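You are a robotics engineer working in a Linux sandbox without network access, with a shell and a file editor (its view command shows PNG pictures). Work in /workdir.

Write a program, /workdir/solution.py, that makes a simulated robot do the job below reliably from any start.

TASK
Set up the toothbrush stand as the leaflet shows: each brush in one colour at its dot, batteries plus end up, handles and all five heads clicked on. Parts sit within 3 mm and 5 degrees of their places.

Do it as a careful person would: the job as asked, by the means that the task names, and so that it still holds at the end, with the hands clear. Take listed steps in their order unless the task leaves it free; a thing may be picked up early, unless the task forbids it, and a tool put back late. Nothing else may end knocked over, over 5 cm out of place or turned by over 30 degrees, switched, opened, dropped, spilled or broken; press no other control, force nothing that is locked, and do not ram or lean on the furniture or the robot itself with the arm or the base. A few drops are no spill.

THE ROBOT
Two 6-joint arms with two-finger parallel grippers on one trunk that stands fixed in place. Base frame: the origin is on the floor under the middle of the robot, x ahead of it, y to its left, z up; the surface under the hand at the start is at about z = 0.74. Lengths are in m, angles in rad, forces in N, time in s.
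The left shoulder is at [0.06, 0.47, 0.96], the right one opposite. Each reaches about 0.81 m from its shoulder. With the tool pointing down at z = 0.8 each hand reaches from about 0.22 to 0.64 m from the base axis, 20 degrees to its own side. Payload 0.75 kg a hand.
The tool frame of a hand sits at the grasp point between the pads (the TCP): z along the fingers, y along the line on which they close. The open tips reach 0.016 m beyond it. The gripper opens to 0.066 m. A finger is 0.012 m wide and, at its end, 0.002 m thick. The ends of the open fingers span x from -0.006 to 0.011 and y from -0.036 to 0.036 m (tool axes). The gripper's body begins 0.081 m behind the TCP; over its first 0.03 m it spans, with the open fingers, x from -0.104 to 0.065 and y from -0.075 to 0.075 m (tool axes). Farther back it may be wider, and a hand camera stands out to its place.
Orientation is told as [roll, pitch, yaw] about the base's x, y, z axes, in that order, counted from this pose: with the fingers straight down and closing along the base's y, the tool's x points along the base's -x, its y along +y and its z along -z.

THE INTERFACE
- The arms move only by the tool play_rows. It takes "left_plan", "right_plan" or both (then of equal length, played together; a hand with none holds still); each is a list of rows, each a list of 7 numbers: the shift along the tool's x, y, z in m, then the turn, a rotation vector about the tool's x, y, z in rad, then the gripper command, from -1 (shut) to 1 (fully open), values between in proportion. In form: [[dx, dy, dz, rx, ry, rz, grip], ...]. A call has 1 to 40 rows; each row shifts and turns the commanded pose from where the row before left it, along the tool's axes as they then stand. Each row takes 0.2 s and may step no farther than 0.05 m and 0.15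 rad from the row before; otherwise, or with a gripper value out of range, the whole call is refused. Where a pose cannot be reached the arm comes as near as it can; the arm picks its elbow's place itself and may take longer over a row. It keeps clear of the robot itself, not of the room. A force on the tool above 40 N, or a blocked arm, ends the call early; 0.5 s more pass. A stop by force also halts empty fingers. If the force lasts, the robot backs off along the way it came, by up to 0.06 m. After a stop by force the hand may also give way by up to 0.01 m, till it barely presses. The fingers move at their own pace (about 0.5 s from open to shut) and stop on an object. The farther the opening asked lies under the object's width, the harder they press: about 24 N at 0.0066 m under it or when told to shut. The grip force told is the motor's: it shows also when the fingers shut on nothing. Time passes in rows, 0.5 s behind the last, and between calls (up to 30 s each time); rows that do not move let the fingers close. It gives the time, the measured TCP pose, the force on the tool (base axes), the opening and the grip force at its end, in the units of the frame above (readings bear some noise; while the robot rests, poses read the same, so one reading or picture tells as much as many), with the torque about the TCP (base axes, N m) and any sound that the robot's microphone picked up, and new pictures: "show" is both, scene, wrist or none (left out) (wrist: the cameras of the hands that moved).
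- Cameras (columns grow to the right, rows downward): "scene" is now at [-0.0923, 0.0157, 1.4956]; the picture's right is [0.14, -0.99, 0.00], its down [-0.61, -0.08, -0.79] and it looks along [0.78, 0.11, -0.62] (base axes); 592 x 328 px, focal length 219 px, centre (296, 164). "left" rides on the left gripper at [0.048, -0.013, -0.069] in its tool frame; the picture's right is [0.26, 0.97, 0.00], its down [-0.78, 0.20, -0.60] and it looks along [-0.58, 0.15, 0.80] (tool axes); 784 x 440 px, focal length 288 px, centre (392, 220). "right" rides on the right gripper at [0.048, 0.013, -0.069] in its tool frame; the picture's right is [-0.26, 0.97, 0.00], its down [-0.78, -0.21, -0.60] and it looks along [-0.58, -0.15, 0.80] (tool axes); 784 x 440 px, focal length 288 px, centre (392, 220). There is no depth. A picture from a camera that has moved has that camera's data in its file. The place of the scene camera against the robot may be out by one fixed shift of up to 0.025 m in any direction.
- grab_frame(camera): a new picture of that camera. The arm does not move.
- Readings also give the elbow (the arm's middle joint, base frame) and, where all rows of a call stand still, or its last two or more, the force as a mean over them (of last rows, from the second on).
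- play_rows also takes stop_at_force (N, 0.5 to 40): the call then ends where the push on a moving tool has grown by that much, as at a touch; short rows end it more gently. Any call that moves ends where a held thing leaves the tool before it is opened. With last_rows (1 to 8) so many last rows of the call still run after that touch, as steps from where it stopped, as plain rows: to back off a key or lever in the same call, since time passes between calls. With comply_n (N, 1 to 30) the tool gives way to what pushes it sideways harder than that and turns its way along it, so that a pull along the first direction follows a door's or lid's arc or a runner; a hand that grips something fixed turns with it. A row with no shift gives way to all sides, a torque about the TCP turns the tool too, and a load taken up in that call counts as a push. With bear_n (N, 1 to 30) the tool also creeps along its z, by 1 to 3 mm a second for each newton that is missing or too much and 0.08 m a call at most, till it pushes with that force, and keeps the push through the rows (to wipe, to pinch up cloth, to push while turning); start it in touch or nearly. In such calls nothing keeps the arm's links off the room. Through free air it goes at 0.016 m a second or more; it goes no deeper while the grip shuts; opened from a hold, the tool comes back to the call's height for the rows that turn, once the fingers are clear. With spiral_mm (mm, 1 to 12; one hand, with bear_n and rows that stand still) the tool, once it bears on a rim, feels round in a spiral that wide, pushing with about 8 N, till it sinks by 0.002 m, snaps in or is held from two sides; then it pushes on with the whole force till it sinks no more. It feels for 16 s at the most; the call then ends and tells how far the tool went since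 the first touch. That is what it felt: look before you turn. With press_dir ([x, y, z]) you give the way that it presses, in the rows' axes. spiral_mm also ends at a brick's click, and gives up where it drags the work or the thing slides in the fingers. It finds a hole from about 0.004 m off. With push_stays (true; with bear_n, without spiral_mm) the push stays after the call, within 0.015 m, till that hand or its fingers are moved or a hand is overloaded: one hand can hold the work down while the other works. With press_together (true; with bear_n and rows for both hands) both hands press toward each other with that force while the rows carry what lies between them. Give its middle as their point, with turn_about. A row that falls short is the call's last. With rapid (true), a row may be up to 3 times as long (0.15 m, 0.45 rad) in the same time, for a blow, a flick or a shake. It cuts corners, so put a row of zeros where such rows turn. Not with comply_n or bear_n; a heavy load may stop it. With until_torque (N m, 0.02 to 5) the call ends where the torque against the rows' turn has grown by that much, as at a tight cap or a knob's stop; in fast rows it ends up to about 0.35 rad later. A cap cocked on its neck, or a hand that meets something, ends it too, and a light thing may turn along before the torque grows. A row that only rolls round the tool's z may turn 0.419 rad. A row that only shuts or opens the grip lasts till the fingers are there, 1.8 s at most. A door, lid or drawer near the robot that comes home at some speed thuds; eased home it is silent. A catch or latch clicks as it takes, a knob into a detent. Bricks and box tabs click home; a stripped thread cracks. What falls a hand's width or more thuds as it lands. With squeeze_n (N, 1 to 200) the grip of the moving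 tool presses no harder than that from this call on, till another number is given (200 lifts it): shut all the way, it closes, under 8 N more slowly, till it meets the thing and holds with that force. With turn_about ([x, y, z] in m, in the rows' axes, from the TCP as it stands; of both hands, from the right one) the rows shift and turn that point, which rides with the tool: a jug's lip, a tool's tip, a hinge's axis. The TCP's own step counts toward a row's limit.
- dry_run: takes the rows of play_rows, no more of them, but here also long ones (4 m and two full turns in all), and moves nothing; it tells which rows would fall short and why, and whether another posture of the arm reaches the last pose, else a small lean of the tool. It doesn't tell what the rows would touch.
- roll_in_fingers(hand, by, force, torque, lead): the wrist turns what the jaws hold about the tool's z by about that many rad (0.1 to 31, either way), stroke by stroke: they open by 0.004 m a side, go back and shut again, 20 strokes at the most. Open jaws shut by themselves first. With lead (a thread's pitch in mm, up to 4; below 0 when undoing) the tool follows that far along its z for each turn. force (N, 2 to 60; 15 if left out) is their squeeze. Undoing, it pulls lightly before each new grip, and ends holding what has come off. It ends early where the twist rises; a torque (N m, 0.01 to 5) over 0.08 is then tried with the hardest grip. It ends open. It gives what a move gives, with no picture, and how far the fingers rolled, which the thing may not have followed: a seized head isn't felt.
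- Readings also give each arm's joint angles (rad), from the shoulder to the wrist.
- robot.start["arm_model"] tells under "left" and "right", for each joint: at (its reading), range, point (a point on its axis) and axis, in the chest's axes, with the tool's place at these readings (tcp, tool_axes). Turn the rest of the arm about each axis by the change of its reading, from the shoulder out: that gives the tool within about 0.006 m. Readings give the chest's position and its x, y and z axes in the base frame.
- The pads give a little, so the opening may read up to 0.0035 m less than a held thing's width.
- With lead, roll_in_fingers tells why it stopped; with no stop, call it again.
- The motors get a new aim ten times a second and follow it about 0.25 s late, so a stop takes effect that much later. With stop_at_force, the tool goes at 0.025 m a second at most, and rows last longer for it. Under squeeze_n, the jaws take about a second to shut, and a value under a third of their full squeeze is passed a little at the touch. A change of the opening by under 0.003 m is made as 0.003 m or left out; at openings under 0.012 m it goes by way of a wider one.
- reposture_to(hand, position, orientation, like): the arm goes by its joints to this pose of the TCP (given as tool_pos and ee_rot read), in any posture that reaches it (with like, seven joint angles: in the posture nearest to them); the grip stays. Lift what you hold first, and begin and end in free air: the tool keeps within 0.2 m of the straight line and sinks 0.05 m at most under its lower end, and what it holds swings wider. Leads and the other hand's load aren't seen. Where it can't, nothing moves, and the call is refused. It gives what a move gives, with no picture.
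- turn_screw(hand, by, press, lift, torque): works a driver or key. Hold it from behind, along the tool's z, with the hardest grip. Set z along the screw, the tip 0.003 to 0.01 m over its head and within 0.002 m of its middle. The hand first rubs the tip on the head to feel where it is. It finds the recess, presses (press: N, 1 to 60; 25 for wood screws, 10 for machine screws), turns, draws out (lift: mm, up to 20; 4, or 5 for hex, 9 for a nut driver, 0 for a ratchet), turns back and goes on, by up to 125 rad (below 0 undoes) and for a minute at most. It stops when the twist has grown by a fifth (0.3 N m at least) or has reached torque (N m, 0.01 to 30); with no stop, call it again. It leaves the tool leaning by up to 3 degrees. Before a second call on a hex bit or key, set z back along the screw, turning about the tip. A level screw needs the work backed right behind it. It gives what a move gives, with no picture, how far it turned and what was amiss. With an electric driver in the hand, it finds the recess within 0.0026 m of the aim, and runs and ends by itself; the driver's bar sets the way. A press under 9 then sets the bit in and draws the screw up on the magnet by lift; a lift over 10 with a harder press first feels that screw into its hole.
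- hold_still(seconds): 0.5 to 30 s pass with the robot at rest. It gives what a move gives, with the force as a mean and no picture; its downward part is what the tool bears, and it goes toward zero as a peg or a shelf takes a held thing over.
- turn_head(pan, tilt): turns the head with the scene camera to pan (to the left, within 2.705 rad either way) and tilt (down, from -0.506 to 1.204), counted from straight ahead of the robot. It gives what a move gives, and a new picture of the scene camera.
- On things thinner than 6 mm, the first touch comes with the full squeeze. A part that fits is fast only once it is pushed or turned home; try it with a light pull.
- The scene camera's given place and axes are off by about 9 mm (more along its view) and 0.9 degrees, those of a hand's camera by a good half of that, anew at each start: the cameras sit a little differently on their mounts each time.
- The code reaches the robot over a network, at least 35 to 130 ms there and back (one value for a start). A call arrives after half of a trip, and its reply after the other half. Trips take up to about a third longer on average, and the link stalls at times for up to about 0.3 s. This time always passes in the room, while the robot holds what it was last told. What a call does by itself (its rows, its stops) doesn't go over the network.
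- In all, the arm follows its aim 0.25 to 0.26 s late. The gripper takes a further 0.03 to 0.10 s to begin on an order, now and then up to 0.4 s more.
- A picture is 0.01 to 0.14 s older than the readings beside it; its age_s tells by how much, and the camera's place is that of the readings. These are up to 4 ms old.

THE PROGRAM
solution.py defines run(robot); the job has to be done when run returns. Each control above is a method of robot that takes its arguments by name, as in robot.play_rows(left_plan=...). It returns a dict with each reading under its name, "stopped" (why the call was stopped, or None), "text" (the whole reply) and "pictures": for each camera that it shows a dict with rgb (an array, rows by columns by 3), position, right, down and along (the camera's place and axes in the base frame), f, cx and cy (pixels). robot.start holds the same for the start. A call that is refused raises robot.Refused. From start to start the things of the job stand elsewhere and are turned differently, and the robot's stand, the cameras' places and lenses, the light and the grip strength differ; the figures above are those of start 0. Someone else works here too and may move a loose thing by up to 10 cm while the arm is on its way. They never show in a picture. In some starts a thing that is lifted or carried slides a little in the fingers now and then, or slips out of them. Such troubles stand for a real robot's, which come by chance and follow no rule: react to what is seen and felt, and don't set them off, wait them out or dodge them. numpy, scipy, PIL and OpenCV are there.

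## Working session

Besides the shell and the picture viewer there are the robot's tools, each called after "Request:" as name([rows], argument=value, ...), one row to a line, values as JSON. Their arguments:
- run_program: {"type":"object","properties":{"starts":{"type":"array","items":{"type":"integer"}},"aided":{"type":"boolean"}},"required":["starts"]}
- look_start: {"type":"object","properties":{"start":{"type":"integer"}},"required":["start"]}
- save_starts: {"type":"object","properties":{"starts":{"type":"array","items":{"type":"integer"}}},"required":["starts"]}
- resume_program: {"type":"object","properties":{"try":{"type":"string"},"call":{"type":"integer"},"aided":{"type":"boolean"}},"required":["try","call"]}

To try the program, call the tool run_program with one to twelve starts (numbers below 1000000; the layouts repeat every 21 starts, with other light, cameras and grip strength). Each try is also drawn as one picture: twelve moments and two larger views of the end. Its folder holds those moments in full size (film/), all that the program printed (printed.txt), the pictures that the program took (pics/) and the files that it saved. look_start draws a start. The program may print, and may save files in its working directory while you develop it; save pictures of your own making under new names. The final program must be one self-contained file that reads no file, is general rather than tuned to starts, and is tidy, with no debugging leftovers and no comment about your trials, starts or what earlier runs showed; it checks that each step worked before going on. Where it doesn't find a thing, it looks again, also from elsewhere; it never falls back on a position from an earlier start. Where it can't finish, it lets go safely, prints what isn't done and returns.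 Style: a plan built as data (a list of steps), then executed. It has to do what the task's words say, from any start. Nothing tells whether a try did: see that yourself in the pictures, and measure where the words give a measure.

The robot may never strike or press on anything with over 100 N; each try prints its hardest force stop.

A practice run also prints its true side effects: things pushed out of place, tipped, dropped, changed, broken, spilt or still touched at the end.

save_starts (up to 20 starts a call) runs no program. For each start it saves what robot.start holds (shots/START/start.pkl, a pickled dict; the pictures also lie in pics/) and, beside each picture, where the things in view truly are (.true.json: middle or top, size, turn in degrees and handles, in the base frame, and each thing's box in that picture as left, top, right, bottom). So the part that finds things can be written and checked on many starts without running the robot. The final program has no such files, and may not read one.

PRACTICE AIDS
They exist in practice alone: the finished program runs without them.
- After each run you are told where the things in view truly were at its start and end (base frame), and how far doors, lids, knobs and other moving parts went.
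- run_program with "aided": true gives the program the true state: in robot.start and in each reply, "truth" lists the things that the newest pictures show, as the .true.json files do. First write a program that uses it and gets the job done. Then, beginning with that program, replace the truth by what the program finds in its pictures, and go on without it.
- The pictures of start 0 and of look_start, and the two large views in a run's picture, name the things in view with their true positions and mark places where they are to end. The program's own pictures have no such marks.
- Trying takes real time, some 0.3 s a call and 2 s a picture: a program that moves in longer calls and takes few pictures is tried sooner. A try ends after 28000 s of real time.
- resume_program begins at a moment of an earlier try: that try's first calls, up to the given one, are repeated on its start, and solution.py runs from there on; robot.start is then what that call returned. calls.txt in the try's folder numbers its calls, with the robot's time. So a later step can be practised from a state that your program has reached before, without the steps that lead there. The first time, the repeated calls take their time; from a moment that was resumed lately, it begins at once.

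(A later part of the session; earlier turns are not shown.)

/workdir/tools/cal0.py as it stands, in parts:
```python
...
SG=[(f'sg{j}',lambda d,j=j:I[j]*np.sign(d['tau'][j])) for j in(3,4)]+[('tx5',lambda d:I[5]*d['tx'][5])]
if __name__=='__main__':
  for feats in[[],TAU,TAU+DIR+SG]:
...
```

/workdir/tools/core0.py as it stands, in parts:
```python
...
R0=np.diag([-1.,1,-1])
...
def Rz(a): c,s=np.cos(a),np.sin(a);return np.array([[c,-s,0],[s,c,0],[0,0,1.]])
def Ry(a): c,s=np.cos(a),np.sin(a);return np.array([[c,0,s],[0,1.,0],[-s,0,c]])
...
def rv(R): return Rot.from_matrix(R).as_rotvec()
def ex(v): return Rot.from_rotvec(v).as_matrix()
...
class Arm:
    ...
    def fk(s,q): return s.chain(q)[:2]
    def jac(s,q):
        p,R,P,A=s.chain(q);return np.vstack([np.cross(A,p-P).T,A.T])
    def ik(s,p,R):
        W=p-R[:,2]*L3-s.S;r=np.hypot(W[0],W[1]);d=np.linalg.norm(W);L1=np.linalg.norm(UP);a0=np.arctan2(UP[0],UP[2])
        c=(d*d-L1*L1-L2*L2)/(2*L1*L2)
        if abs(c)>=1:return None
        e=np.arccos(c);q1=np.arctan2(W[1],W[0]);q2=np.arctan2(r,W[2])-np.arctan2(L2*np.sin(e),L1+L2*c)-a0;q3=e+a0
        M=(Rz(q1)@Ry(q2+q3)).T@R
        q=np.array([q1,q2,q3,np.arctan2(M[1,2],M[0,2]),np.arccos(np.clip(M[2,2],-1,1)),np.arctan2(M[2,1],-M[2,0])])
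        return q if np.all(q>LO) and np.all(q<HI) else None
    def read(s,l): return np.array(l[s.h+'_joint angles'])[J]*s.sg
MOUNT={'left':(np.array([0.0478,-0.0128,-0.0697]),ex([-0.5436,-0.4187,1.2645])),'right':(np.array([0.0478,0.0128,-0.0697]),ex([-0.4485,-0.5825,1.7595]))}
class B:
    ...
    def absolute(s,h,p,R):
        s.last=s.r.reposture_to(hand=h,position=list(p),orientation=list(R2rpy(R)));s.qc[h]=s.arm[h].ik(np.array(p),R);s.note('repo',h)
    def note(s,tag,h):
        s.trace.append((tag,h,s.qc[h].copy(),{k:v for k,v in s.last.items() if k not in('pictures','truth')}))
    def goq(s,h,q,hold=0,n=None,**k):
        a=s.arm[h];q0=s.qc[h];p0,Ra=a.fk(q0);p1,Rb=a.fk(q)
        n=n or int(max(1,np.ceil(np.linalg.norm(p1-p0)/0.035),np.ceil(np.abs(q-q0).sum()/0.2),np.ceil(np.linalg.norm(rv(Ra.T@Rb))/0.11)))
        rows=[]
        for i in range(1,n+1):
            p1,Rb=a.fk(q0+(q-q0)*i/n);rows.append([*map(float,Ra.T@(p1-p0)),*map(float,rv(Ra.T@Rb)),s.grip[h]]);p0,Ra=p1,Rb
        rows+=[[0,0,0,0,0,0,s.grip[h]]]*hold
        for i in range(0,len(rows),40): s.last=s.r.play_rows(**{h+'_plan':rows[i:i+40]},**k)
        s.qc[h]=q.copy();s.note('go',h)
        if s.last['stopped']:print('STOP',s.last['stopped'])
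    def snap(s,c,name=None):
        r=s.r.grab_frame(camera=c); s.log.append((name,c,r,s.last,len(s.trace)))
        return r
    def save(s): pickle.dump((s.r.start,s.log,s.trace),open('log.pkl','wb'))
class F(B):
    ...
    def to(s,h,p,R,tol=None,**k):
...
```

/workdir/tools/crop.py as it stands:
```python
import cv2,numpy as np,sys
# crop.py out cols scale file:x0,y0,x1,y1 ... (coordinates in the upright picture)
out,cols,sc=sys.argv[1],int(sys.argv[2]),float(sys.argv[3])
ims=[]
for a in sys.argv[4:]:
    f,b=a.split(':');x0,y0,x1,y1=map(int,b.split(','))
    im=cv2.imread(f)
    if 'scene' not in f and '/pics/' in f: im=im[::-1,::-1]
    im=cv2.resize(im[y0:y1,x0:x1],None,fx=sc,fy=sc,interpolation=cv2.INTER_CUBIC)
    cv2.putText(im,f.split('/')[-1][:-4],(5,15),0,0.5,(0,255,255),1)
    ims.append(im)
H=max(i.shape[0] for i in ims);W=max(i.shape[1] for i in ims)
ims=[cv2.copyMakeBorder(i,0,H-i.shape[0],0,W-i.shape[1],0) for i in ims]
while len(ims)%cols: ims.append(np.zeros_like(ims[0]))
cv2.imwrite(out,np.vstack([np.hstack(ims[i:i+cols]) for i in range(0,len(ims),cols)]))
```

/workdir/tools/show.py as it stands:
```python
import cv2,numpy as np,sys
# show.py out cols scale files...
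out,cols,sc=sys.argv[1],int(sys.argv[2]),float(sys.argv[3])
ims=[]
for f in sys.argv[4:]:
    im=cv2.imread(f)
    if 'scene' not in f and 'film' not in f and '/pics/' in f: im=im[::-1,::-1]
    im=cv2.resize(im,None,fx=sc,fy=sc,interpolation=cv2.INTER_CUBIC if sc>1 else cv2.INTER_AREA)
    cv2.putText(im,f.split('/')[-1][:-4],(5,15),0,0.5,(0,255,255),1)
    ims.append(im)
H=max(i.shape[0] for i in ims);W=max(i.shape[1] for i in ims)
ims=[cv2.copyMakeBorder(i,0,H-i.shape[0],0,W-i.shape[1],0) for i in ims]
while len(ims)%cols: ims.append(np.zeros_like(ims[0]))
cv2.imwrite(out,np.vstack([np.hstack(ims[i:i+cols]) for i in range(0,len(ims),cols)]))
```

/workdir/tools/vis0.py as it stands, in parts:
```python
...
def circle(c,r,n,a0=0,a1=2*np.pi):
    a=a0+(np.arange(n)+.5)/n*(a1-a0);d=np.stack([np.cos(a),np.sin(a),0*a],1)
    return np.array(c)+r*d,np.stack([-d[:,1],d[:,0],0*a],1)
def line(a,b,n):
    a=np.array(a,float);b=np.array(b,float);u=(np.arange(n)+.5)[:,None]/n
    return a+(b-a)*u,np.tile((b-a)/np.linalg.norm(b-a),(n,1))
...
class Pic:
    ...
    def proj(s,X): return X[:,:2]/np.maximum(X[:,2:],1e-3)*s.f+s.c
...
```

Request:
run_program(starts=[17])

```text
start 17: the program crashed; ended at 9 s after 5 calls; force stops 0; side effects: none; picture: runs/008_start17/film.png
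truly, at the start (base frame, m): toothbrush stand middle [0.476, 0.063, 0.759], turned 15.0 degrees; blue battery case middle [0.663, 0.44, 0.762], turned 19.0 degrees; battery middle [0.638, 0.327, 0.765], turned -121.0 degrees; blue marker ring middle [0.5, -0.226, 0.764], turned 82.0 degrees; pink battery case middle [0.638, 0.212, 0.762], turned -162.0 degrees; battery middle [0.6, 0.289, 0.765], turned 99.0 degrees; pink marker ring middle [0.514, -0.115, 0.764], turned 82.0 degrees; green battery case middle [0.367, 0.314, 0.762], turned -7.0 degrees; battery middle [0.322, 0.322, 0.765], turned -138.0 degrees; green marker ring middle [0.507, -0.17, 0.764], turned 82.0 degrees; dust hood middle [0.723, -0.123, 0.782], turned -29.0 degrees; rinsing cup middle [0.523, -0.351, 0.781], turned 145.0 degrees; toothpaste tube middle [0.352, -0.079, 0.801], turned 64.0 degrees; blue brush handle middle [0.561, 0.397, 0.8], turned -94.0 degrees; pink brush handle middle [0.569, 0.509, 0.8], turned -94.0 degrees; green brush handle middle [0.565, 0.453, 0.8], turned -94.0 degrees
truly, at the end (base frame, m): toothbrush stand middle [0.476, 0.063, 0.759], turned 15.0 degrees; blue battery case middle [0.663, 0.44, 0.762], turned 19.0 degrees; battery middle [0.638, 0.327, 0.765], turned -121.0 degrees; pink battery case middle [0.638, 0.212, 0.762], turned -162.0 degrees; battery middle [0.6, 0.289, 0.765], turned 99.0 degrees; pink marker ring middle [0.514, -0.115, 0.764], turned 82.0 degrees; green battery case middle [0.367, 0.314, 0.762], turned -7.0 degrees; battery middle [0.322, 0.322, 0.765], turned -138.0 degrees; green marker ring middle [0.507, -0.17, 0.764], turned 82.0 degrees; dust hood middle [0.723, -0.123, 0.782], turned -29.0 degrees; rinsing cup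 middle [0.523, -0.351, 0.781], turned 145.0 degrees; toothpaste tube middle [0.352, -0.079, 0.801], turned 64.0 degrees; blue brush handle middle [0.561, 0.397, 0.8], turned -94.0 degrees; pink brush handle middle [0.569, 0.509, 0.8], turned -94.0 degrees; green brush handle middle [0.565, 0.453, 0.8], turned -94.0 degrees; brush head middle [0.561, -0.178, 0.788], turned -98.0 degrees
jaw 0.066 0.0 8.8
Traceback (most recent call last):
  File "solution.py", line 84, in run
    b.to(h,[0.37,0.17,1.0],Rz(a)@R0);b.snap('right')
    ~~~~^^^^^^^^^^^^^^^^^^^^^^^^^^^^
  File "solution.py", line 69, in to
    s.goq(h,qc,hold=1,**k);q2=s.q(h)
    ~~~~~^^^^^^^^^^^^^^^^^
  File "solution.py", line 47, in goq
    for i in range(0,len(rows),40): s.last=s.r.play_rows(**{h+'_plan':rows[i:i+40]},**k)
                                           ~~~~~~~~~~~~~^^^^^^^^^^^^^^^^^^^^^^^^^^^^^^^^
Refused: row 1 steps farther than a row can; nothing moved
```

```bash
cd /workdir; P=$(ls -d runs/008*)/pics; python3 tools/show.py view/a.png 3 0.66 $(ls $P/*_right.png | sed -n '2p;4p;5p;7p;8p;10p;14p;17p;20p;26p;27p;30p')
```

```text
Traceback (most recent call last):
  File "/workdir/tools/show.py", line 11, in <module>
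    H=max(i.shape[0] for i in ims);W=max(i.shape[1] for i in ims)
ValueError: max() iterable argument is empty
```

View /workdir/view/a.png

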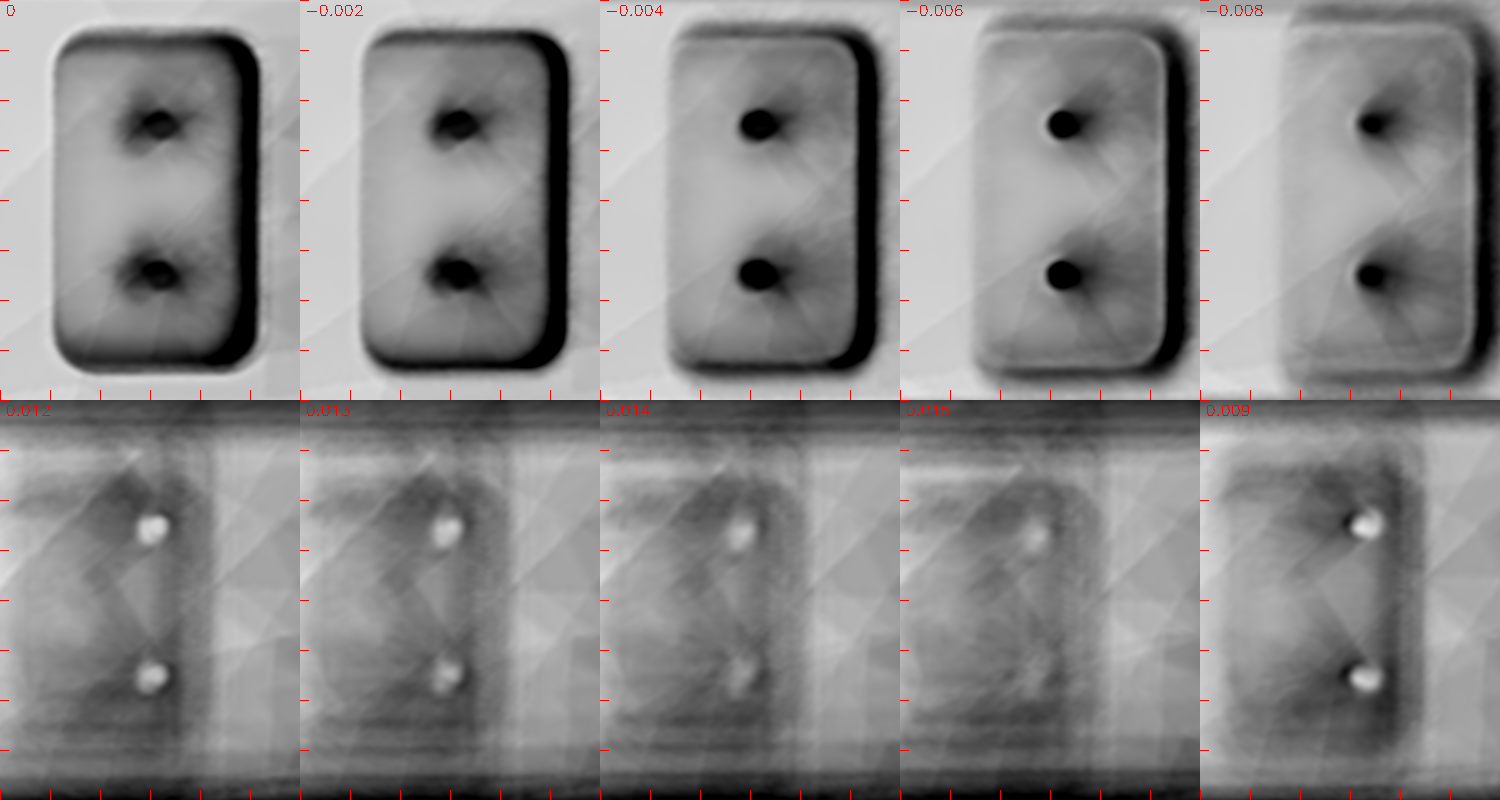

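```bash
cd /workdir; python3 - <<'E'
for f in ['solution.py','tools/core0.py']:
    s=open(f).read()
    s=s.replace("n=n or int(max(1,np.ceil(np.linalg.norm(p1-p0)/0.035),np.ceil(np.abs(q-q0).sum()/0.2),np.ceil(np.linalg.norm(rv(Ra.T@Rb))/0.11)))","V=np.array([a.jac(q0+(q-q0)*u)@(q-q0) for u in np.linspace(0,1,9)]);n=n or int(np.ceil(max(1,np.linalg.norm(V[:,:3],axis=1).max()/.04,np.linalg.norm(V[:,3:],axis=1).max()/.13)))")
    open(f,'w').write(s)
E
```

```text
(no output)
```

Request:
run_program(starts=[17], aided=true)

```text
start 17: the program ran to its end; ended at 88 s after 85 calls; force stops 0; side effects: none; picture: runs/009_start17/film.png
truly, at the start (base frame, m): toothbrush stand middle [0.476, 0.063, 0.759], turned 15.0 degrees; blue battery case middle [0.663, 0.44, 0.762], turned 19.0 degrees; battery middle [0.638, 0.327, 0.765], turned -121.0 degrees; blue marker ring middle [0.5, -0.226, 0.764], turned 82.0 degrees; pink battery case middle [0.638, 0.212, 0.762], turned -162.0 degrees; battery middle [0.6, 0.289, 0.765], turned 99.0 degrees; pink marker ring middle [0.514, -0.115, 0.764], turned 82.0 degrees; green battery case middle [0.367, 0.314, 0.762], turned -7.0 degrees; battery middle [0.322, 0.322, 0.765], turned -138.0 degrees; green marker ring middle [0.507, -0.17, 0.764], turned 82.0 degrees; dust hood middle [0.723, -0.123, 0.782], turned -29.0 degrees; rinsing cup middle [0.523, -0.351, 0.781], turned 145.0 degrees; toothpaste tube middle [0.352, -0.079, 0.801], turned 64.0 degrees; blue brush handle middle [0.561, 0.397, 0.8], turned -94.0 degrees; pink brush handle middle [0.569, 0.509, 0.8], turned -94.0 degrees; green brush handle middle [0.565, 0.453, 0.8], turned -94.0 degrees
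truly, at the end (base frame, m): toothbrush stand middle [0.476, 0.063, 0.759], turned 15.0 degrees; blue battery case middle [0.663, 0.44, 0.762], turned 19.0 degrees; pink battery case middle [0.638, 0.212, 0.762], turned -162.0 degrees; green battery case middle [0.367, 0.314, 0.762], turned -7.0 degrees; battery middle [0.322, 0.322, 0.765], turned -138.0 degrees; dust hood middle [0.723, -0.123, 0.782], turned -29.0 degrees; rinsing cup middle [0.523, -0.351, 0.781], turned 145.0 degrees; toothpaste tube middle [0.352, -0.079, 0.801], turned 64.0 degrees; blue brush handle middle [0.561, 0.397, 0.8], turned -94.0 degrees; pink brush handle middle [0.569, 0.509, 0.8], turned -94.0 degrees; green brush handle middle [0.565, 0.453, 0.8], turned -94.0 degrees; brush head middle [0.571, -0.098, 0.788], turned -98.0 degrees; brush head middle [0.566, -0.138, 0.788], turned -98.0 degrees; brush head middle [0.561, -0.178, 0.788], turned -98.0 degrees; brush head middle [0.556, -0.217, 0.788], turned -98.0 degrees; brush head middle [0.551, -0.257, 0.788], turned -98.0 degrees
jaw 0.066 0.1 7.6
jaw 0.0153 0.0 35.5
jaw 0.0 17.6 67.8
jaw 0.006 0.2 68.8
jaw 0.0151 0.0 70.3
jaw 0.025 0.0 71.5
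jaw 0.0351 0.2 72.8
jaw 0.0499 0.1 74.2
jaw 0.066 0.0 75.5
jaw 0.0 19.6 80.5
jaw 0.006 0.0 81.7
jaw 0.0151 0.1 82.8
jaw 0.025 0.1 84.0
jaw 0.0351 0.1 85.1
jaw 0.0499 0.1 86.3
jaw 0.066 0.1 87.6
```

```bash
cd /workdir; P=$(ls -d runs/009*)/pics; python3 tools/show.py view/a.png 3 0.66 $(ls $P/*_right.png | sed -n '2p;4p;5p;7p;8p;10p;14p;17p;20p;26p;27p;30p')
```

```text
(no output)
```

View /workdir/view/a.png

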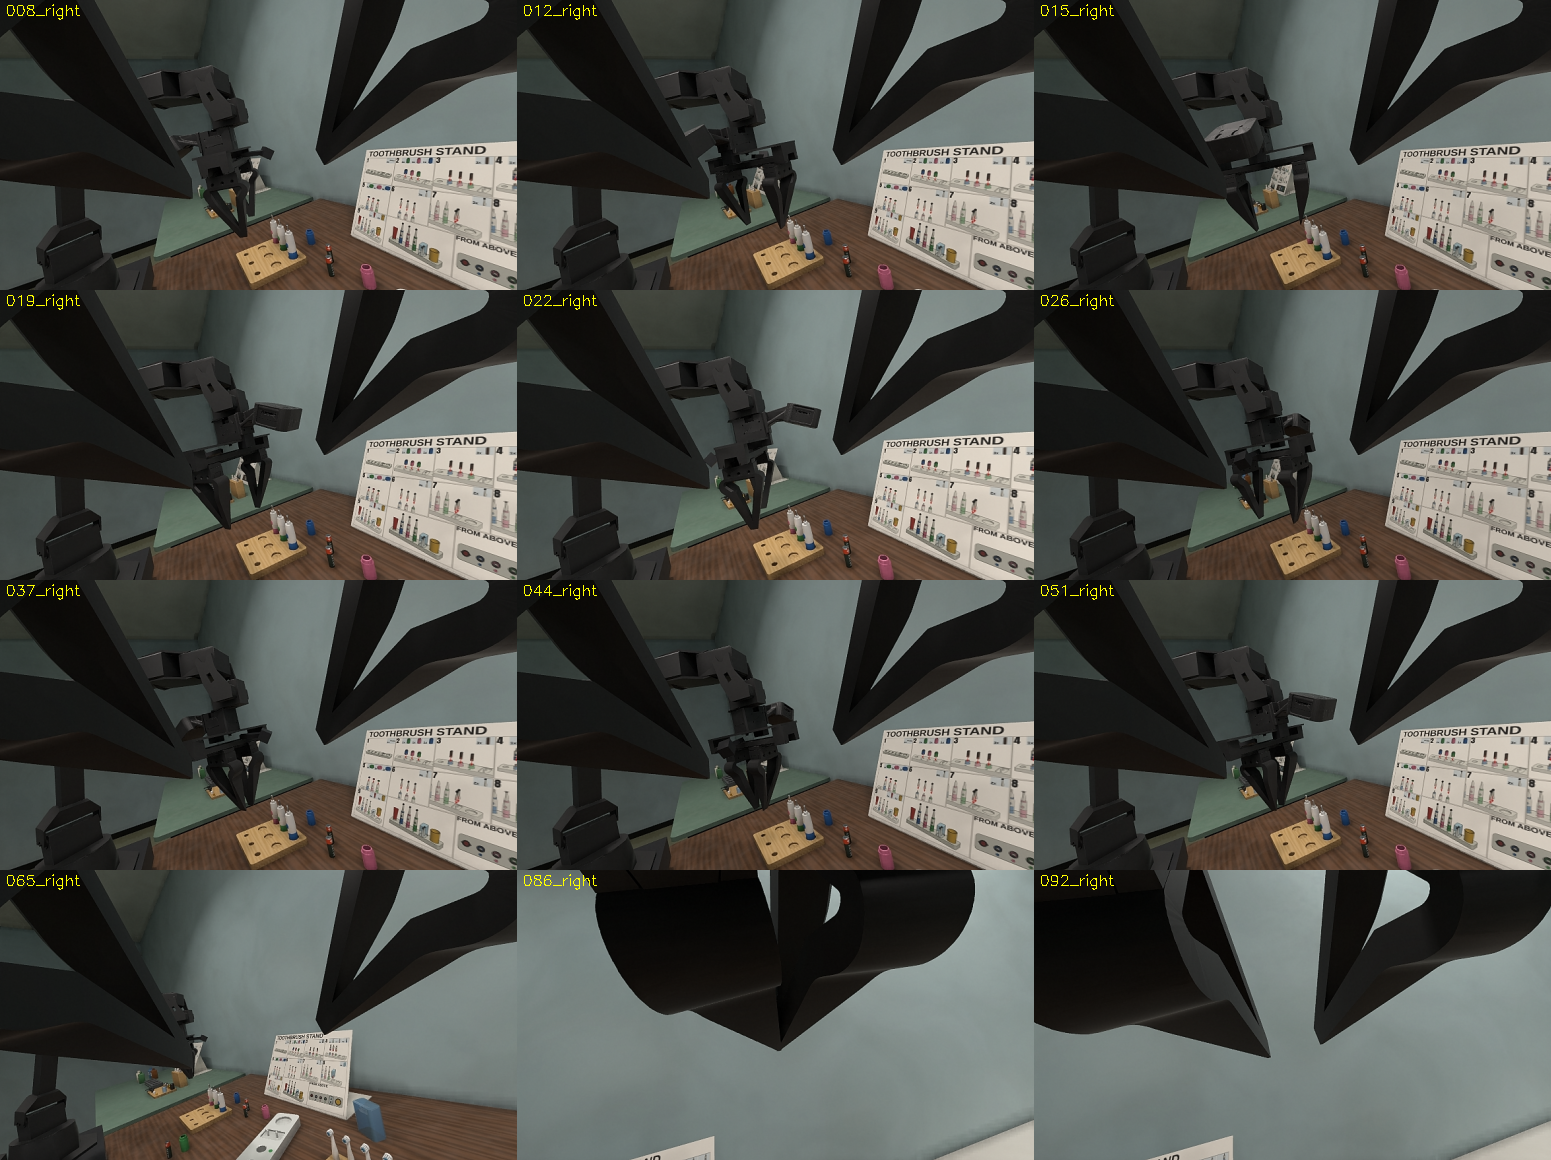

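```bash
cd /workdir/tools; cat > hull.py <<'E'
from core0 import *
st,L,T=pickle.load(open('/workdir/runs/009_start17/log.pkl','rb'))
off={'left':np.array([13.93,7.22,1.53,-25.42,14.93,33.08])*1e-3,'right':np.array([30.83,-3.47,-2.36,-75.26,-20.06,29.41])*1e-3}
mo=np.array([-0.03,-0.71,1.73,-1.4,-1.3,1.19])*1e-3
A={h:Arm(h) for h in off};s=.002
gx,gy,gz=np.arange(-.13,.09,s),np.arange(-.09,.09,s),np.arange(-.27,.03,s);X=np.stack(np.meshgrid(gx,gy,gz,indexing='ij'),-1).reshape(-1,3).astype('f4')
def views(LL,dp):
  for n,c,r,l,k in LL:
    p,R=A['right'].fk(A['right'].read(l)+off['right']);t,Rm=MOUNT['right'];pc=p+R@(t+mo[:3]);Rc=R@ex(mo[3:])@Rm
    pl,Rl=A['left'].fk(A['left'].read(l)+off['left']);pic=r['pictures'][c];im=pic['rgb'].astype('f4')
    im=cv2.GaussianBlur(im,(0,0),.7);sat=(im.max(2)-im.min(2))/(im.max(2)+5)
    fg=((sat<.2)&(im[...,1]-im[...,0]<2)&(im.max(2)<110))|(im.max(2)<32)
    yield fg,Rc.T@Rl,Rc.T@(pl+dp-pc),pic
def carve(LL,dp,X):
    cnt=np.zeros(len(X),'u1')
    for fg,R,t,pic in views(LL,dp):
        Y=X@R.T.astype('f4')+t.astype('f4');u=np.clip((Y[:,:2]/Y[:,2:]*pic['f']+[pic['cx'],pic['cy']]).astype(int),0,[783,439]);cnt+=~fg[u[:,1],u[:,0]]
    return cnt<=0
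from scipy.optimize import minimize
Xs=X[(X[:,2]>-.09)&(np.abs(X[:,0])<.04)][::7]
best=max(((carve(L[:12],np.array([a,b,0]),Xs).sum(),a,b) for a in np.arange(-.009,.01,.003) for b in [0]));print(best);dp=np.array([best[1],best[2],0])
out=[]
for LL in(L[:12],L[12:24]):
    V=carve(LL,dp,X).reshape(len(gx),len(gy),len(gz));row=[]
    for ax,g in((1,gx),(0,gy)):
        im=cv2.cvtColor(cv2.resize((255-np.clip(V.sum(ax).T*8+60*V.any(ax).T,0,255)).astype('u1'),None,fx=4,fy=4,interpolation=0),8)
        for v in np.arange(-.12,.09,.02):
            x=int((v-g[0])/s*4+2);cv2.line(im,(x,0),(x,600),(0,0,255) if abs(v)<1e-6 else (255,200,100))
        for v in np.arange(-.26,.03,.02):
            y=int((v-gz[0])/s*4+2);cv2.line(im,(0,y),(600,y),(0,0,255) if abs(v)<1e-6 else (255,200,100));cv2.putText(im,str(round(v*1e3)),(0,y),0,.35,(0,0,255))
        row.append(im)
    out+=row
    for z in np.arange(.016,-.085,-.008):
        k=np.argmin(abs(gz-z));S=V[:,:,k]&(np.abs(gx)<.036)[:,None]
        if S.any():
            i,j=np.where(S);print(round(z*1e3),'x',(gx[i].min()*1e3).round(),(gx[i].max()*1e3).round(),'y',(gy[j].min()*1e3).round(),(gy[j].max()*1e3).round(),end=' | ')
    print()
cv2.imwrite('/workdir/view/a.png',np.hstack(out))
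E
python3 hull.py
```

```text
(np.int64(2099), np.float64(1.734723475976807e-18), 0)
8 x 6.0 6.0 y 34.0 34.0 | 0 x -4.0 8.0 y -38.0 38.0 | -8 x -6.0 10.0 y -42.0 42.0 | -16 x -10.0 12.0 y -46.0 46.0 | -24 x -16.0 16.0 y -50.0 48.0 | -32 x -20.0 18.0 y -52.0 52.0 | -40 x -22.0 18.0 y -56.0 54.0 | -48 x -24.0 24.0 y -58.0 56.0 | -56 x -30.0 32.0 y -58.0 58.0 | -64 x -24.0 24.0 y -60.0 60.0 | -72 x -20.0 20.0 y -60.0 60.0 | -80 x -24.0 26.0 y -74.0 74.0 | 
8 x -2.0 6.0 y -8.0 10.0 | 0 x 2.0 4.0 y -10.0 10.0 | -8 x -8.0 10.0 y -14.0 14.0 | -16 x -10.0 12.0 y -18.0 20.0 | -24 x -14.0 14.0 y -22.0 24.0 | -32 x -18.0 16.0 y -26.0 26.0 | -40 x -28.0 34.0 y -32.0 34.0 | -48 x -26.0 24.0 y -42.0 34.0 | -56 x -30.0 28.0 y -34.0 34.0 | -64 x -30.0 28.0 y -36.0 34.0 | -72 x -24.0 22.0 y -36.0 36.0 | -80 x -22.0 22.0 y -72.0 68.0 | 
```

View /workdir/view/a.png

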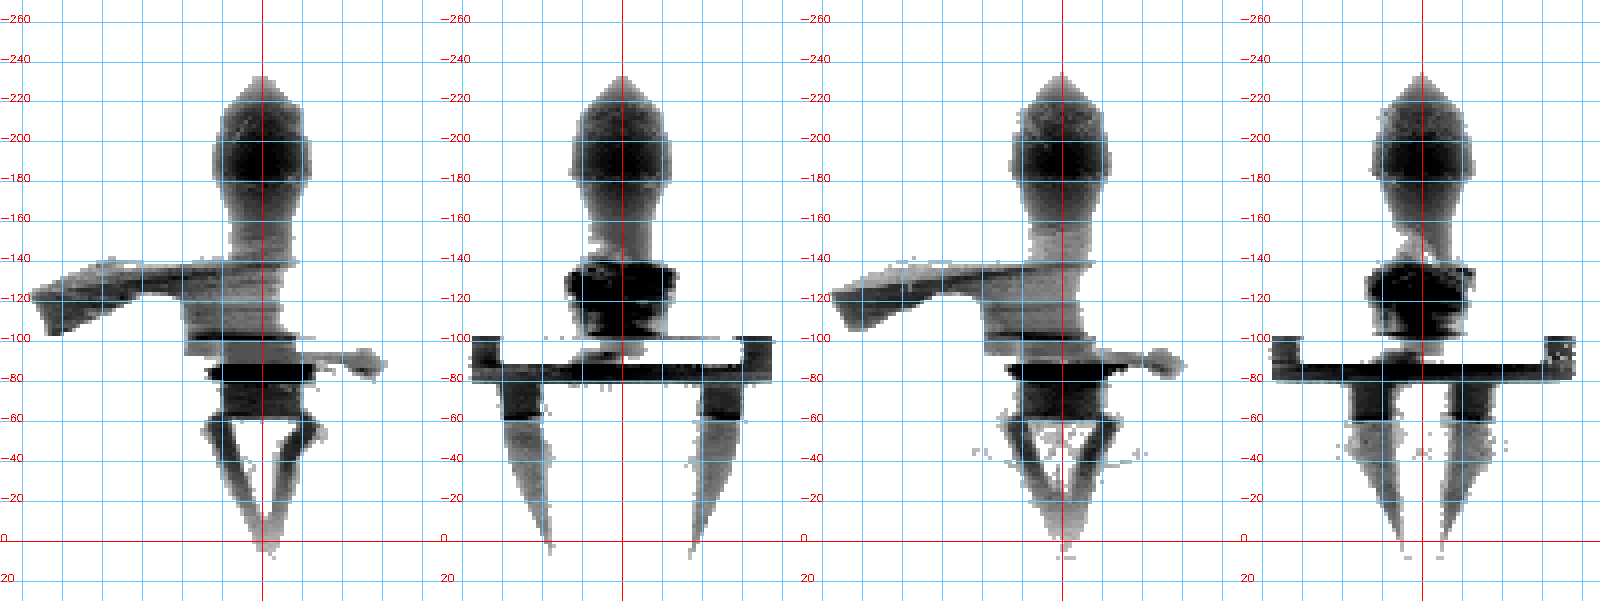

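```bash
cd /workdir; cat tools/core0.py > solution.py; cat >> solution.py <<'E'
def run(robot):
    s17=abs([t for t in robot.start['truth'] if 'stand' in t['name']][0]['yaw']-15)<2
    b=F(robot,{'left':np.array([13.93,7.22,1.53,-25.42,14.93,33.08])*1e-3*s17,'right':np.array([30.83,-3.47,-2.36,-75.26,-20.06,29.41])*1e-3*s17});h='left'
    b.absolute('right',[0.25,-0.4,1.05],R0);b.absolute(h,[0.35,0.3,1.05],R0)
    def view(h,name,c,az,tilt,back,z):
        R=Rz(az)@Ry(-tilt)@R0;p=np.r_[np.array(c)-back*Rz(az)[:2,0],z]
        b.to(h,p+[0,0,.08],R);b.to(h,p,R);b.snap(h,name);b.to(h,p+[0,0,.08],R)
    if not s17:
        for c,z in(((0.72,0.11),.86),((0.74,0.09),.84),((0.74,0.15),.85)):view(h,'leaf',c,-0.3,0.6,0,z)
        return b.save()
    view(h,'case',(0.367,0.314),0.6,.6,.01,.80)
    view(h,'case',(0.367,0.314),0.0,.0,.0,.815)
    view(h,'batt',(0.322,0.322),-1.2,.6,.01,.81)
    view(h,'batt',(0.322,0.322),-1.2,.0,.0,.82)
    view(h,'handle',(0.565,0.453),0,.7,.06,.84)
    view(h,'handle',(0.565,0.453),0,.6,.03,.885)
    view(h,'handle',(0.561,0.397),0.9,.7,.06,.84)
    view(h,'handle',(0.565,0.453),0,.0,.06,.92)
    b.to(h,[0.3,0.4,1.05],R0);h='right'
    view(h,'ring',(0.507,-0.17),0,.6,.02,.79)
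    view(h,'ring',(0.507,-0.17),0,.0,.0,.80)
    view(h,'head',(0.551,-0.257),0.3,.7,.03,.84)
    view(h,'head',(0.561,-0.178),0.0,.0,.03,.87)
    view(h,'head',(0.551,-0.257),1.2,.6,.0,.86)
    view(h,'cup',(0.523,-0.351),0,.7,.08,.84)
    view(h,'cup',(0.523,-0.351),0,.0,.02,.88)
    b.to(h,[0.3,-0.2,1.0],R0)
    view(h,'tube',(0.352,-0.079),np.radians(64),.7,.06,.86)
    view(h,'tube',(0.352,-0.079),np.radians(-26),.7,.06,.86)
    view(h,'tube',(0.352,-0.079),np.radians(154),.5,.06,.87)
    b.to(h,[0.5,-0.2,1.0],R0)
    view(h,'hood',(0.723,-0.123),.5,.7,.07,.88)
    view(h,'hood',(0.723,-0.123),.3,.5,.05,.92)
    b.save()
E
```

```text
(no output)
```

Request:
run_program(starts=[17,2], aided=true)

```text
start 17: the program crashed; ended at 126 s after 81 calls; force stops 0; side effects: none; picture: runs/010_start17/film.png
truly, at the start (base frame, m): toothbrush stand middle [0.476, 0.063, 0.759], turned 15.0 degrees; blue battery case middle [0.663, 0.44, 0.762], turned 19.0 degrees; battery middle [0.638, 0.327, 0.765], turned -121.0 degrees; blue marker ring middle [0.5, -0.226, 0.764], turned 82.0 degrees; pink battery case middle [0.638, 0.212, 0.762], turned -162.0 degrees; battery middle [0.6, 0.289, 0.765], turned 99.0 degrees; pink marker ring middle [0.514, -0.115, 0.764], turned 82.0 degrees; green battery case middle [0.367, 0.314, 0.762], turned -7.0 degrees; battery middle [0.322, 0.322, 0.765], turned -138.0 degrees; green marker ring middle [0.507, -0.17, 0.764], turned 82.0 degrees; dust hood middle [0.723, -0.123, 0.782], turned -29.0 degrees; rinsing cup middle [0.523, -0.351, 0.781], turned 145.0 degrees; toothpaste tube middle [0.352, -0.079, 0.801], turned 64.0 degrees; blue brush handle middle [0.561, 0.397, 0.8], turned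 -94.0 degrees; pink brush handle middle [0.569, 0.509, 0.8], turned -94.0 degrees; green brush handle middle [0.565, 0.453, 0.8], turned -94.0 degrees
truly, at the end (base frame, m): toothbrush stand middle [0.476, 0.063, 0.759], turned 15.0 degrees; blue battery case middle [0.663, 0.44, 0.762], turned 19.0 degrees; pink battery case middle [0.638, 0.212, 0.762], turned -162.0 degrees; battery middle [0.6, 0.289, 0.765], turned 99.0 degrees; green battery case middle [0.367, 0.314, 0.762], turned -7.0 degrees; battery middle [0.322, 0.322, 0.765], turned -138.0 degrees; dust hood middle [0.723, -0.123, 0.782], turned -29.0 degrees; rinsing cup middle [0.523, -0.351, 0.781], turned 145.0 degrees; toothpaste tube middle [0.352, -0.079, 0.801], turned 64.0 degrees; blue brush handle middle [0.561, 0.397, 0.8], turned -94.0 degrees; pink brush handle middle [0.569, 0.509, 0.8], turned -94.0 degrees; green brush handle middle [0.565, 0.453, 0.8], turned -94.0 degrees; brush head middle [0.571, -0.098, 0.788], turned -98.0 degrees; brush head middle [0.566, -0.138, 0.788], turned -98.0 degrees; brush head middle [0.561, -0.178, 0.788], turned -98.0 degrees; brush head middle [0.556, -0.217, 0.788], turned -98.0 degrees
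Traceback (most recent call last):
  File "solution.py", line 108, in run
    view(h,'hood',(0.723,-0.123),.3,.5,.05,.92)
    ~~~~^^^^^^^^^^^^^^^^^^^^^^^^^^^^^^^^^^^^^^^
  File "solution.py", line 82, in view
    b.to(h,p+[0,0,.08],R);b.to(h,p,R);b.snap(h,name);b.to(h,p+[0,0,.08],R)
    ~~~~^^^^^^^^^^^^^^^^^
  File "solution.py", line 63, in to
    q=s.q(h);d=qt-q;sg=np.sign(d);qc=s.qc[h].copy();E=s.edge[h]
               ~~^~
TypeError: unsupported operand type(s) for -: 'NoneType' and 'float'

start 2: the program crashed; ended at 3 s after 2 calls; force stops 0; side effects: none; picture: runs/010_start2/film.png
truly, at the start (base frame, m): toothbrush stand middle [0.533, 0.236, 0.759], turned -91.0 degrees; blue battery case middle [0.7, 0.397, 0.762], turned 162.0 degrees; battery middle [0.487, 0.656, 0.765], turned 27.0 degrees; blue marker ring middle [0.392, -0.198, 0.764], turned 93.0 degrees; pink battery case middle [0.416, 0.373, 0.762], turned 43.0 degrees; battery middle [0.666, 0.232, 0.765], turned -161.0 degrees; pink marker ring middle [0.386, -0.086, 0.764], turned 93.0 degrees; battery middle [0.66, 0.186, 0.765], turned -25.0 degrees; green marker ring middle [0.389, -0.142, 0.764], turned 93.0 degrees; dust hood middle [0.569, -0.011, 0.782], turned -142.0 degrees; rinsing cup middle [0.325, 0.229, 0.781], turned -55.0 degrees; toothpaste tube middle [0.47, 0.002, 0.801], turned 95.0 degrees; blue brush handle middle [0.557, 0.473, 0.8], turned -89.0 degrees; pink brush handle middle [0.556, 0.585, 0.8], turned -89.0 degrees; green brush handle middle [0.556, 0.529, 0.8], turned -89.0 degrees; brush head middle [0.439, -0.059, 0.788], turned -87.0 degrees
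truly, at the end (base frame, m): toothbrush stand middle [0.533, 0.236, 0.759], turned -91.0 degrees; blue battery case middle [0.7, 0.397, 0.762], turned 162.0 degrees; battery middle [0.487, 0.656, 0.765], turned 27.0 degrees; blue marker ring middle [0.392, -0.198, 0.764], turned 93.0 degrees; pink battery case middle [0.416, 0.373, 0.762], turned 43.0 degrees; battery middle [0.666, 0.232, 0.765], turned -161.0 degrees; pink marker ring middle [0.386, -0.086, 0.764], turned 93.0 degrees; battery middle [0.66, 0.186, 0.765], turned -25.0 degrees; green marker ring middle [0.389, -0.142, 0.764], turned 93.0 degrees; dust hood middle [0.569, -0.011, 0.782], turned -142.0 degrees; rinsing cup middle [0.325, 0.229, 0.781], turned -55.0 degrees; toothpaste tube middle [0.47, 0.002, 0.801], turned 95.0 degrees; blue brush handle middle [0.557, 0.473, 0.8], turned -89.0 degrees; pink brush handle middle [0.556, 0.585, 0.8], turned -89.0 degrees; green brush handle middle [0.556, 0.529, 0.8], turned -89.0 degrees; brush head middle [0.439, -0.059, 0.788], turned -87.0 degrees
Traceback (most recent call last):
  File "solution.py", line 84, in run
    for c,z in(((0.72,0.11),.86),((0.74,0.09),.84),((0.74,0.15),.85)):view(h,'leaf',c,-0.3,0.6,0,z)
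                                                                      ~~~~^^^^^^^^^^^^^^^^^^^^^^^^^
  File "solution.py", line 82, in view
    b.to(h,p+[0,0,.08],R);b.to(h,p,R);b.snap(h,name);b.to(h,p+[0,0,.08],R)
    ~~~~^^^^^^^^^^^^^^^^^
  File "solution.py", line 63, in to
    q=s.q(h);d=qt-q;sg=np.sign(d);qc=s.qc[h].copy();E=s.edge[h]
               ~~^~
TypeError: unsupported operand type(s) for -: 'NoneType' and 'float'
```

```bash
cd /workdir; ls runs; P=runs/010_start17/pics; ls $P/*.png | xargs -n1 basename | tr '\n' ' '; python3 tools/crop.py view/a.png 5 0.9 $(ls $P/*.png | tail -n +4 | sed 's/$/:220,60,570,440/')
```

```text
002_start1
003_start0
004_start2
005_start2
006_start17
006_start5
007_start17
008_start17
009_start17
010_start17
010_start2
000_left.png 000_right.png 000_scene.png 006_left.png 011_left.png 016_left.png 021_left.png 026_left.png 030_left.png 035_left.png 040_left.png 047_right.png 052_right.png 056_right.png 061_right.png 066_right.png 072_right.png 077_right.png 083_right.png 088_right.png 093_right.png 099_right.png 
```

View /workdir/view/a.png

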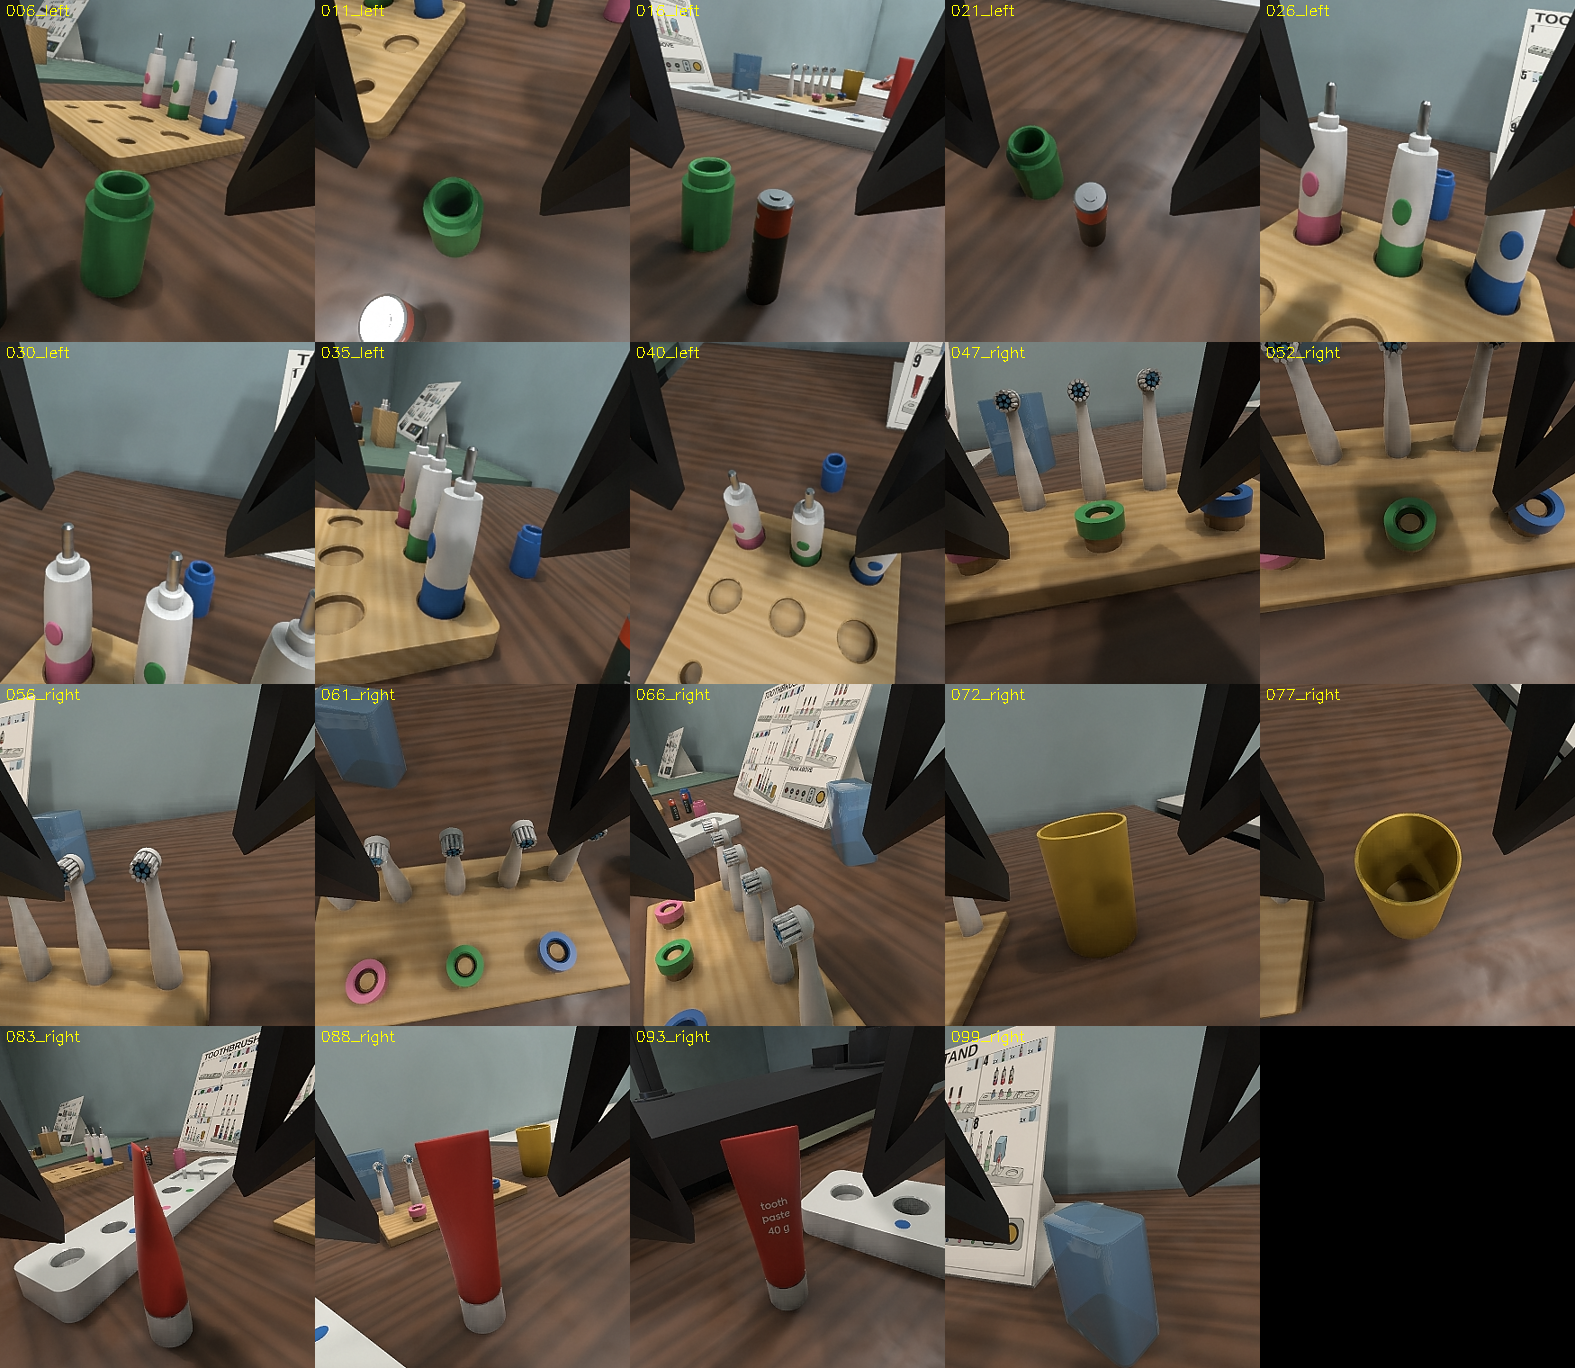

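```bash
cd /workdir/tools; cat > prof.py <<'E'
from vis0 import *
import json
OFF={'left':np.array([13.93,7.22,1.53,-25.42,14.93,33.08])*1e-3,'right':np.array([30.83,-3.47,-2.36,-75.26,-20.06,29.41])*1e-3}
MO={'left':np.array([-2.41,-5.92,4.3,7.03,-4.31,1.94])*1e-3,'right':np.array([-0.03,-0.71,1.73,-1.4,-1.3,1.19])*1e-3}
SH={'left':np.array([2.08,-.99,2.4])*1e-3,'right':np.array([-.14,0,-4.87])*1e-3}
def load(n,run='010_start17'):
    h=n.split('_')[1];d=json.load(open(f'/workdir/runs/{run}/pics/{n}.json'));d['rgb']=cv2.imread(f'/workdir/runs/{run}/pics/{n}.png')[...,::-1];pic=Pic(d)
    a=Arm(h);t,Rm=MOUNT[h];R=pic.R@Rm.T;p,R=a.fk(a.ik(pic.p-R@t,R)+OFF[h]);pic.p=p+R@(t+MO[h][:3])+SH[h];pic.R=R@ex(MO[h][3:])@Rm;return pic
def rect(n,c,z0,z1,hw,s=.00015):
    pic=load(n);c=np.r_[c,0];d=c-pic.p;d[2]=0;d/=np.linalg.norm(d);e=np.array([d[1],-d[0],0])
    x,z=np.meshgrid(np.arange(-hw,hw,s),np.arange(z1,z0,-s));X=c+x[...,None]*e+z[...,None]*[0,0,1]
    u=pic.proj((X.reshape(-1,3)-pic.p)@pic.R).reshape(*x.shape,2).astype('f4')
    im=cv2.remap(np.clip(pic.rgb[...,::-1]*1.4,0,255).astype('u1'),u[...,0],u[...,1],cv2.INTER_CUBIC)
    for v in range(int(np.ceil(z0*200))*5,int(z1*1000),5):
        y=int((z1-v/1e3)/s);cv2.line(im,(0,y),(20,y),(0,255,255))
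        if v%10==0:cv2.putText(im,str(v-740),(22,y+4),0,.4,(0,255,255))
        for w in range(-40,41,5):cv2.circle(im,(int((w/1e3+hw)/s),y),1,(255,255,0) if w else (0,0,255),-1)
    cv2.putText(im,'h%.0f d%.0f'%((pic.p[2]-.74)*1e3,np.linalg.norm((c-pic.p)[:2])*1e3),(60,12),0,.45,(255,255,255));return im
if __name__=='__main__':
    ims=[rect('006_left',(.367,.314),.725,.865,.021),rect('016_left',(.322,.322),.725,.865,.016),rect('026_left',(.565,.453),.725,.865,.021),rect('047_right',(.507,-.17),.725,.865,.02),rect('047_right',(.561,-.178),.725,.865,.018),rect('066_right',(.551,-.257),.725,.865,.02)]
    cv2.imwrite('/workdir/view/a.png',np.hstack(ims))
    ims=[rect('072_right',(.523,-.351),.725,.87,.04,.0002),rect('083_right',(.352,-.079),.725,.87,.025,.0002),rect('088_right',(.352,-.079),.725,.87,.03,.0002),rect('099_right',(.723,-.123),.725,.87,.045,.0002)]
    cv2.imwrite('/workdir/view/b.png',np.hstack(ims))
E
python3 prof.py
```

```text
(no output)
```

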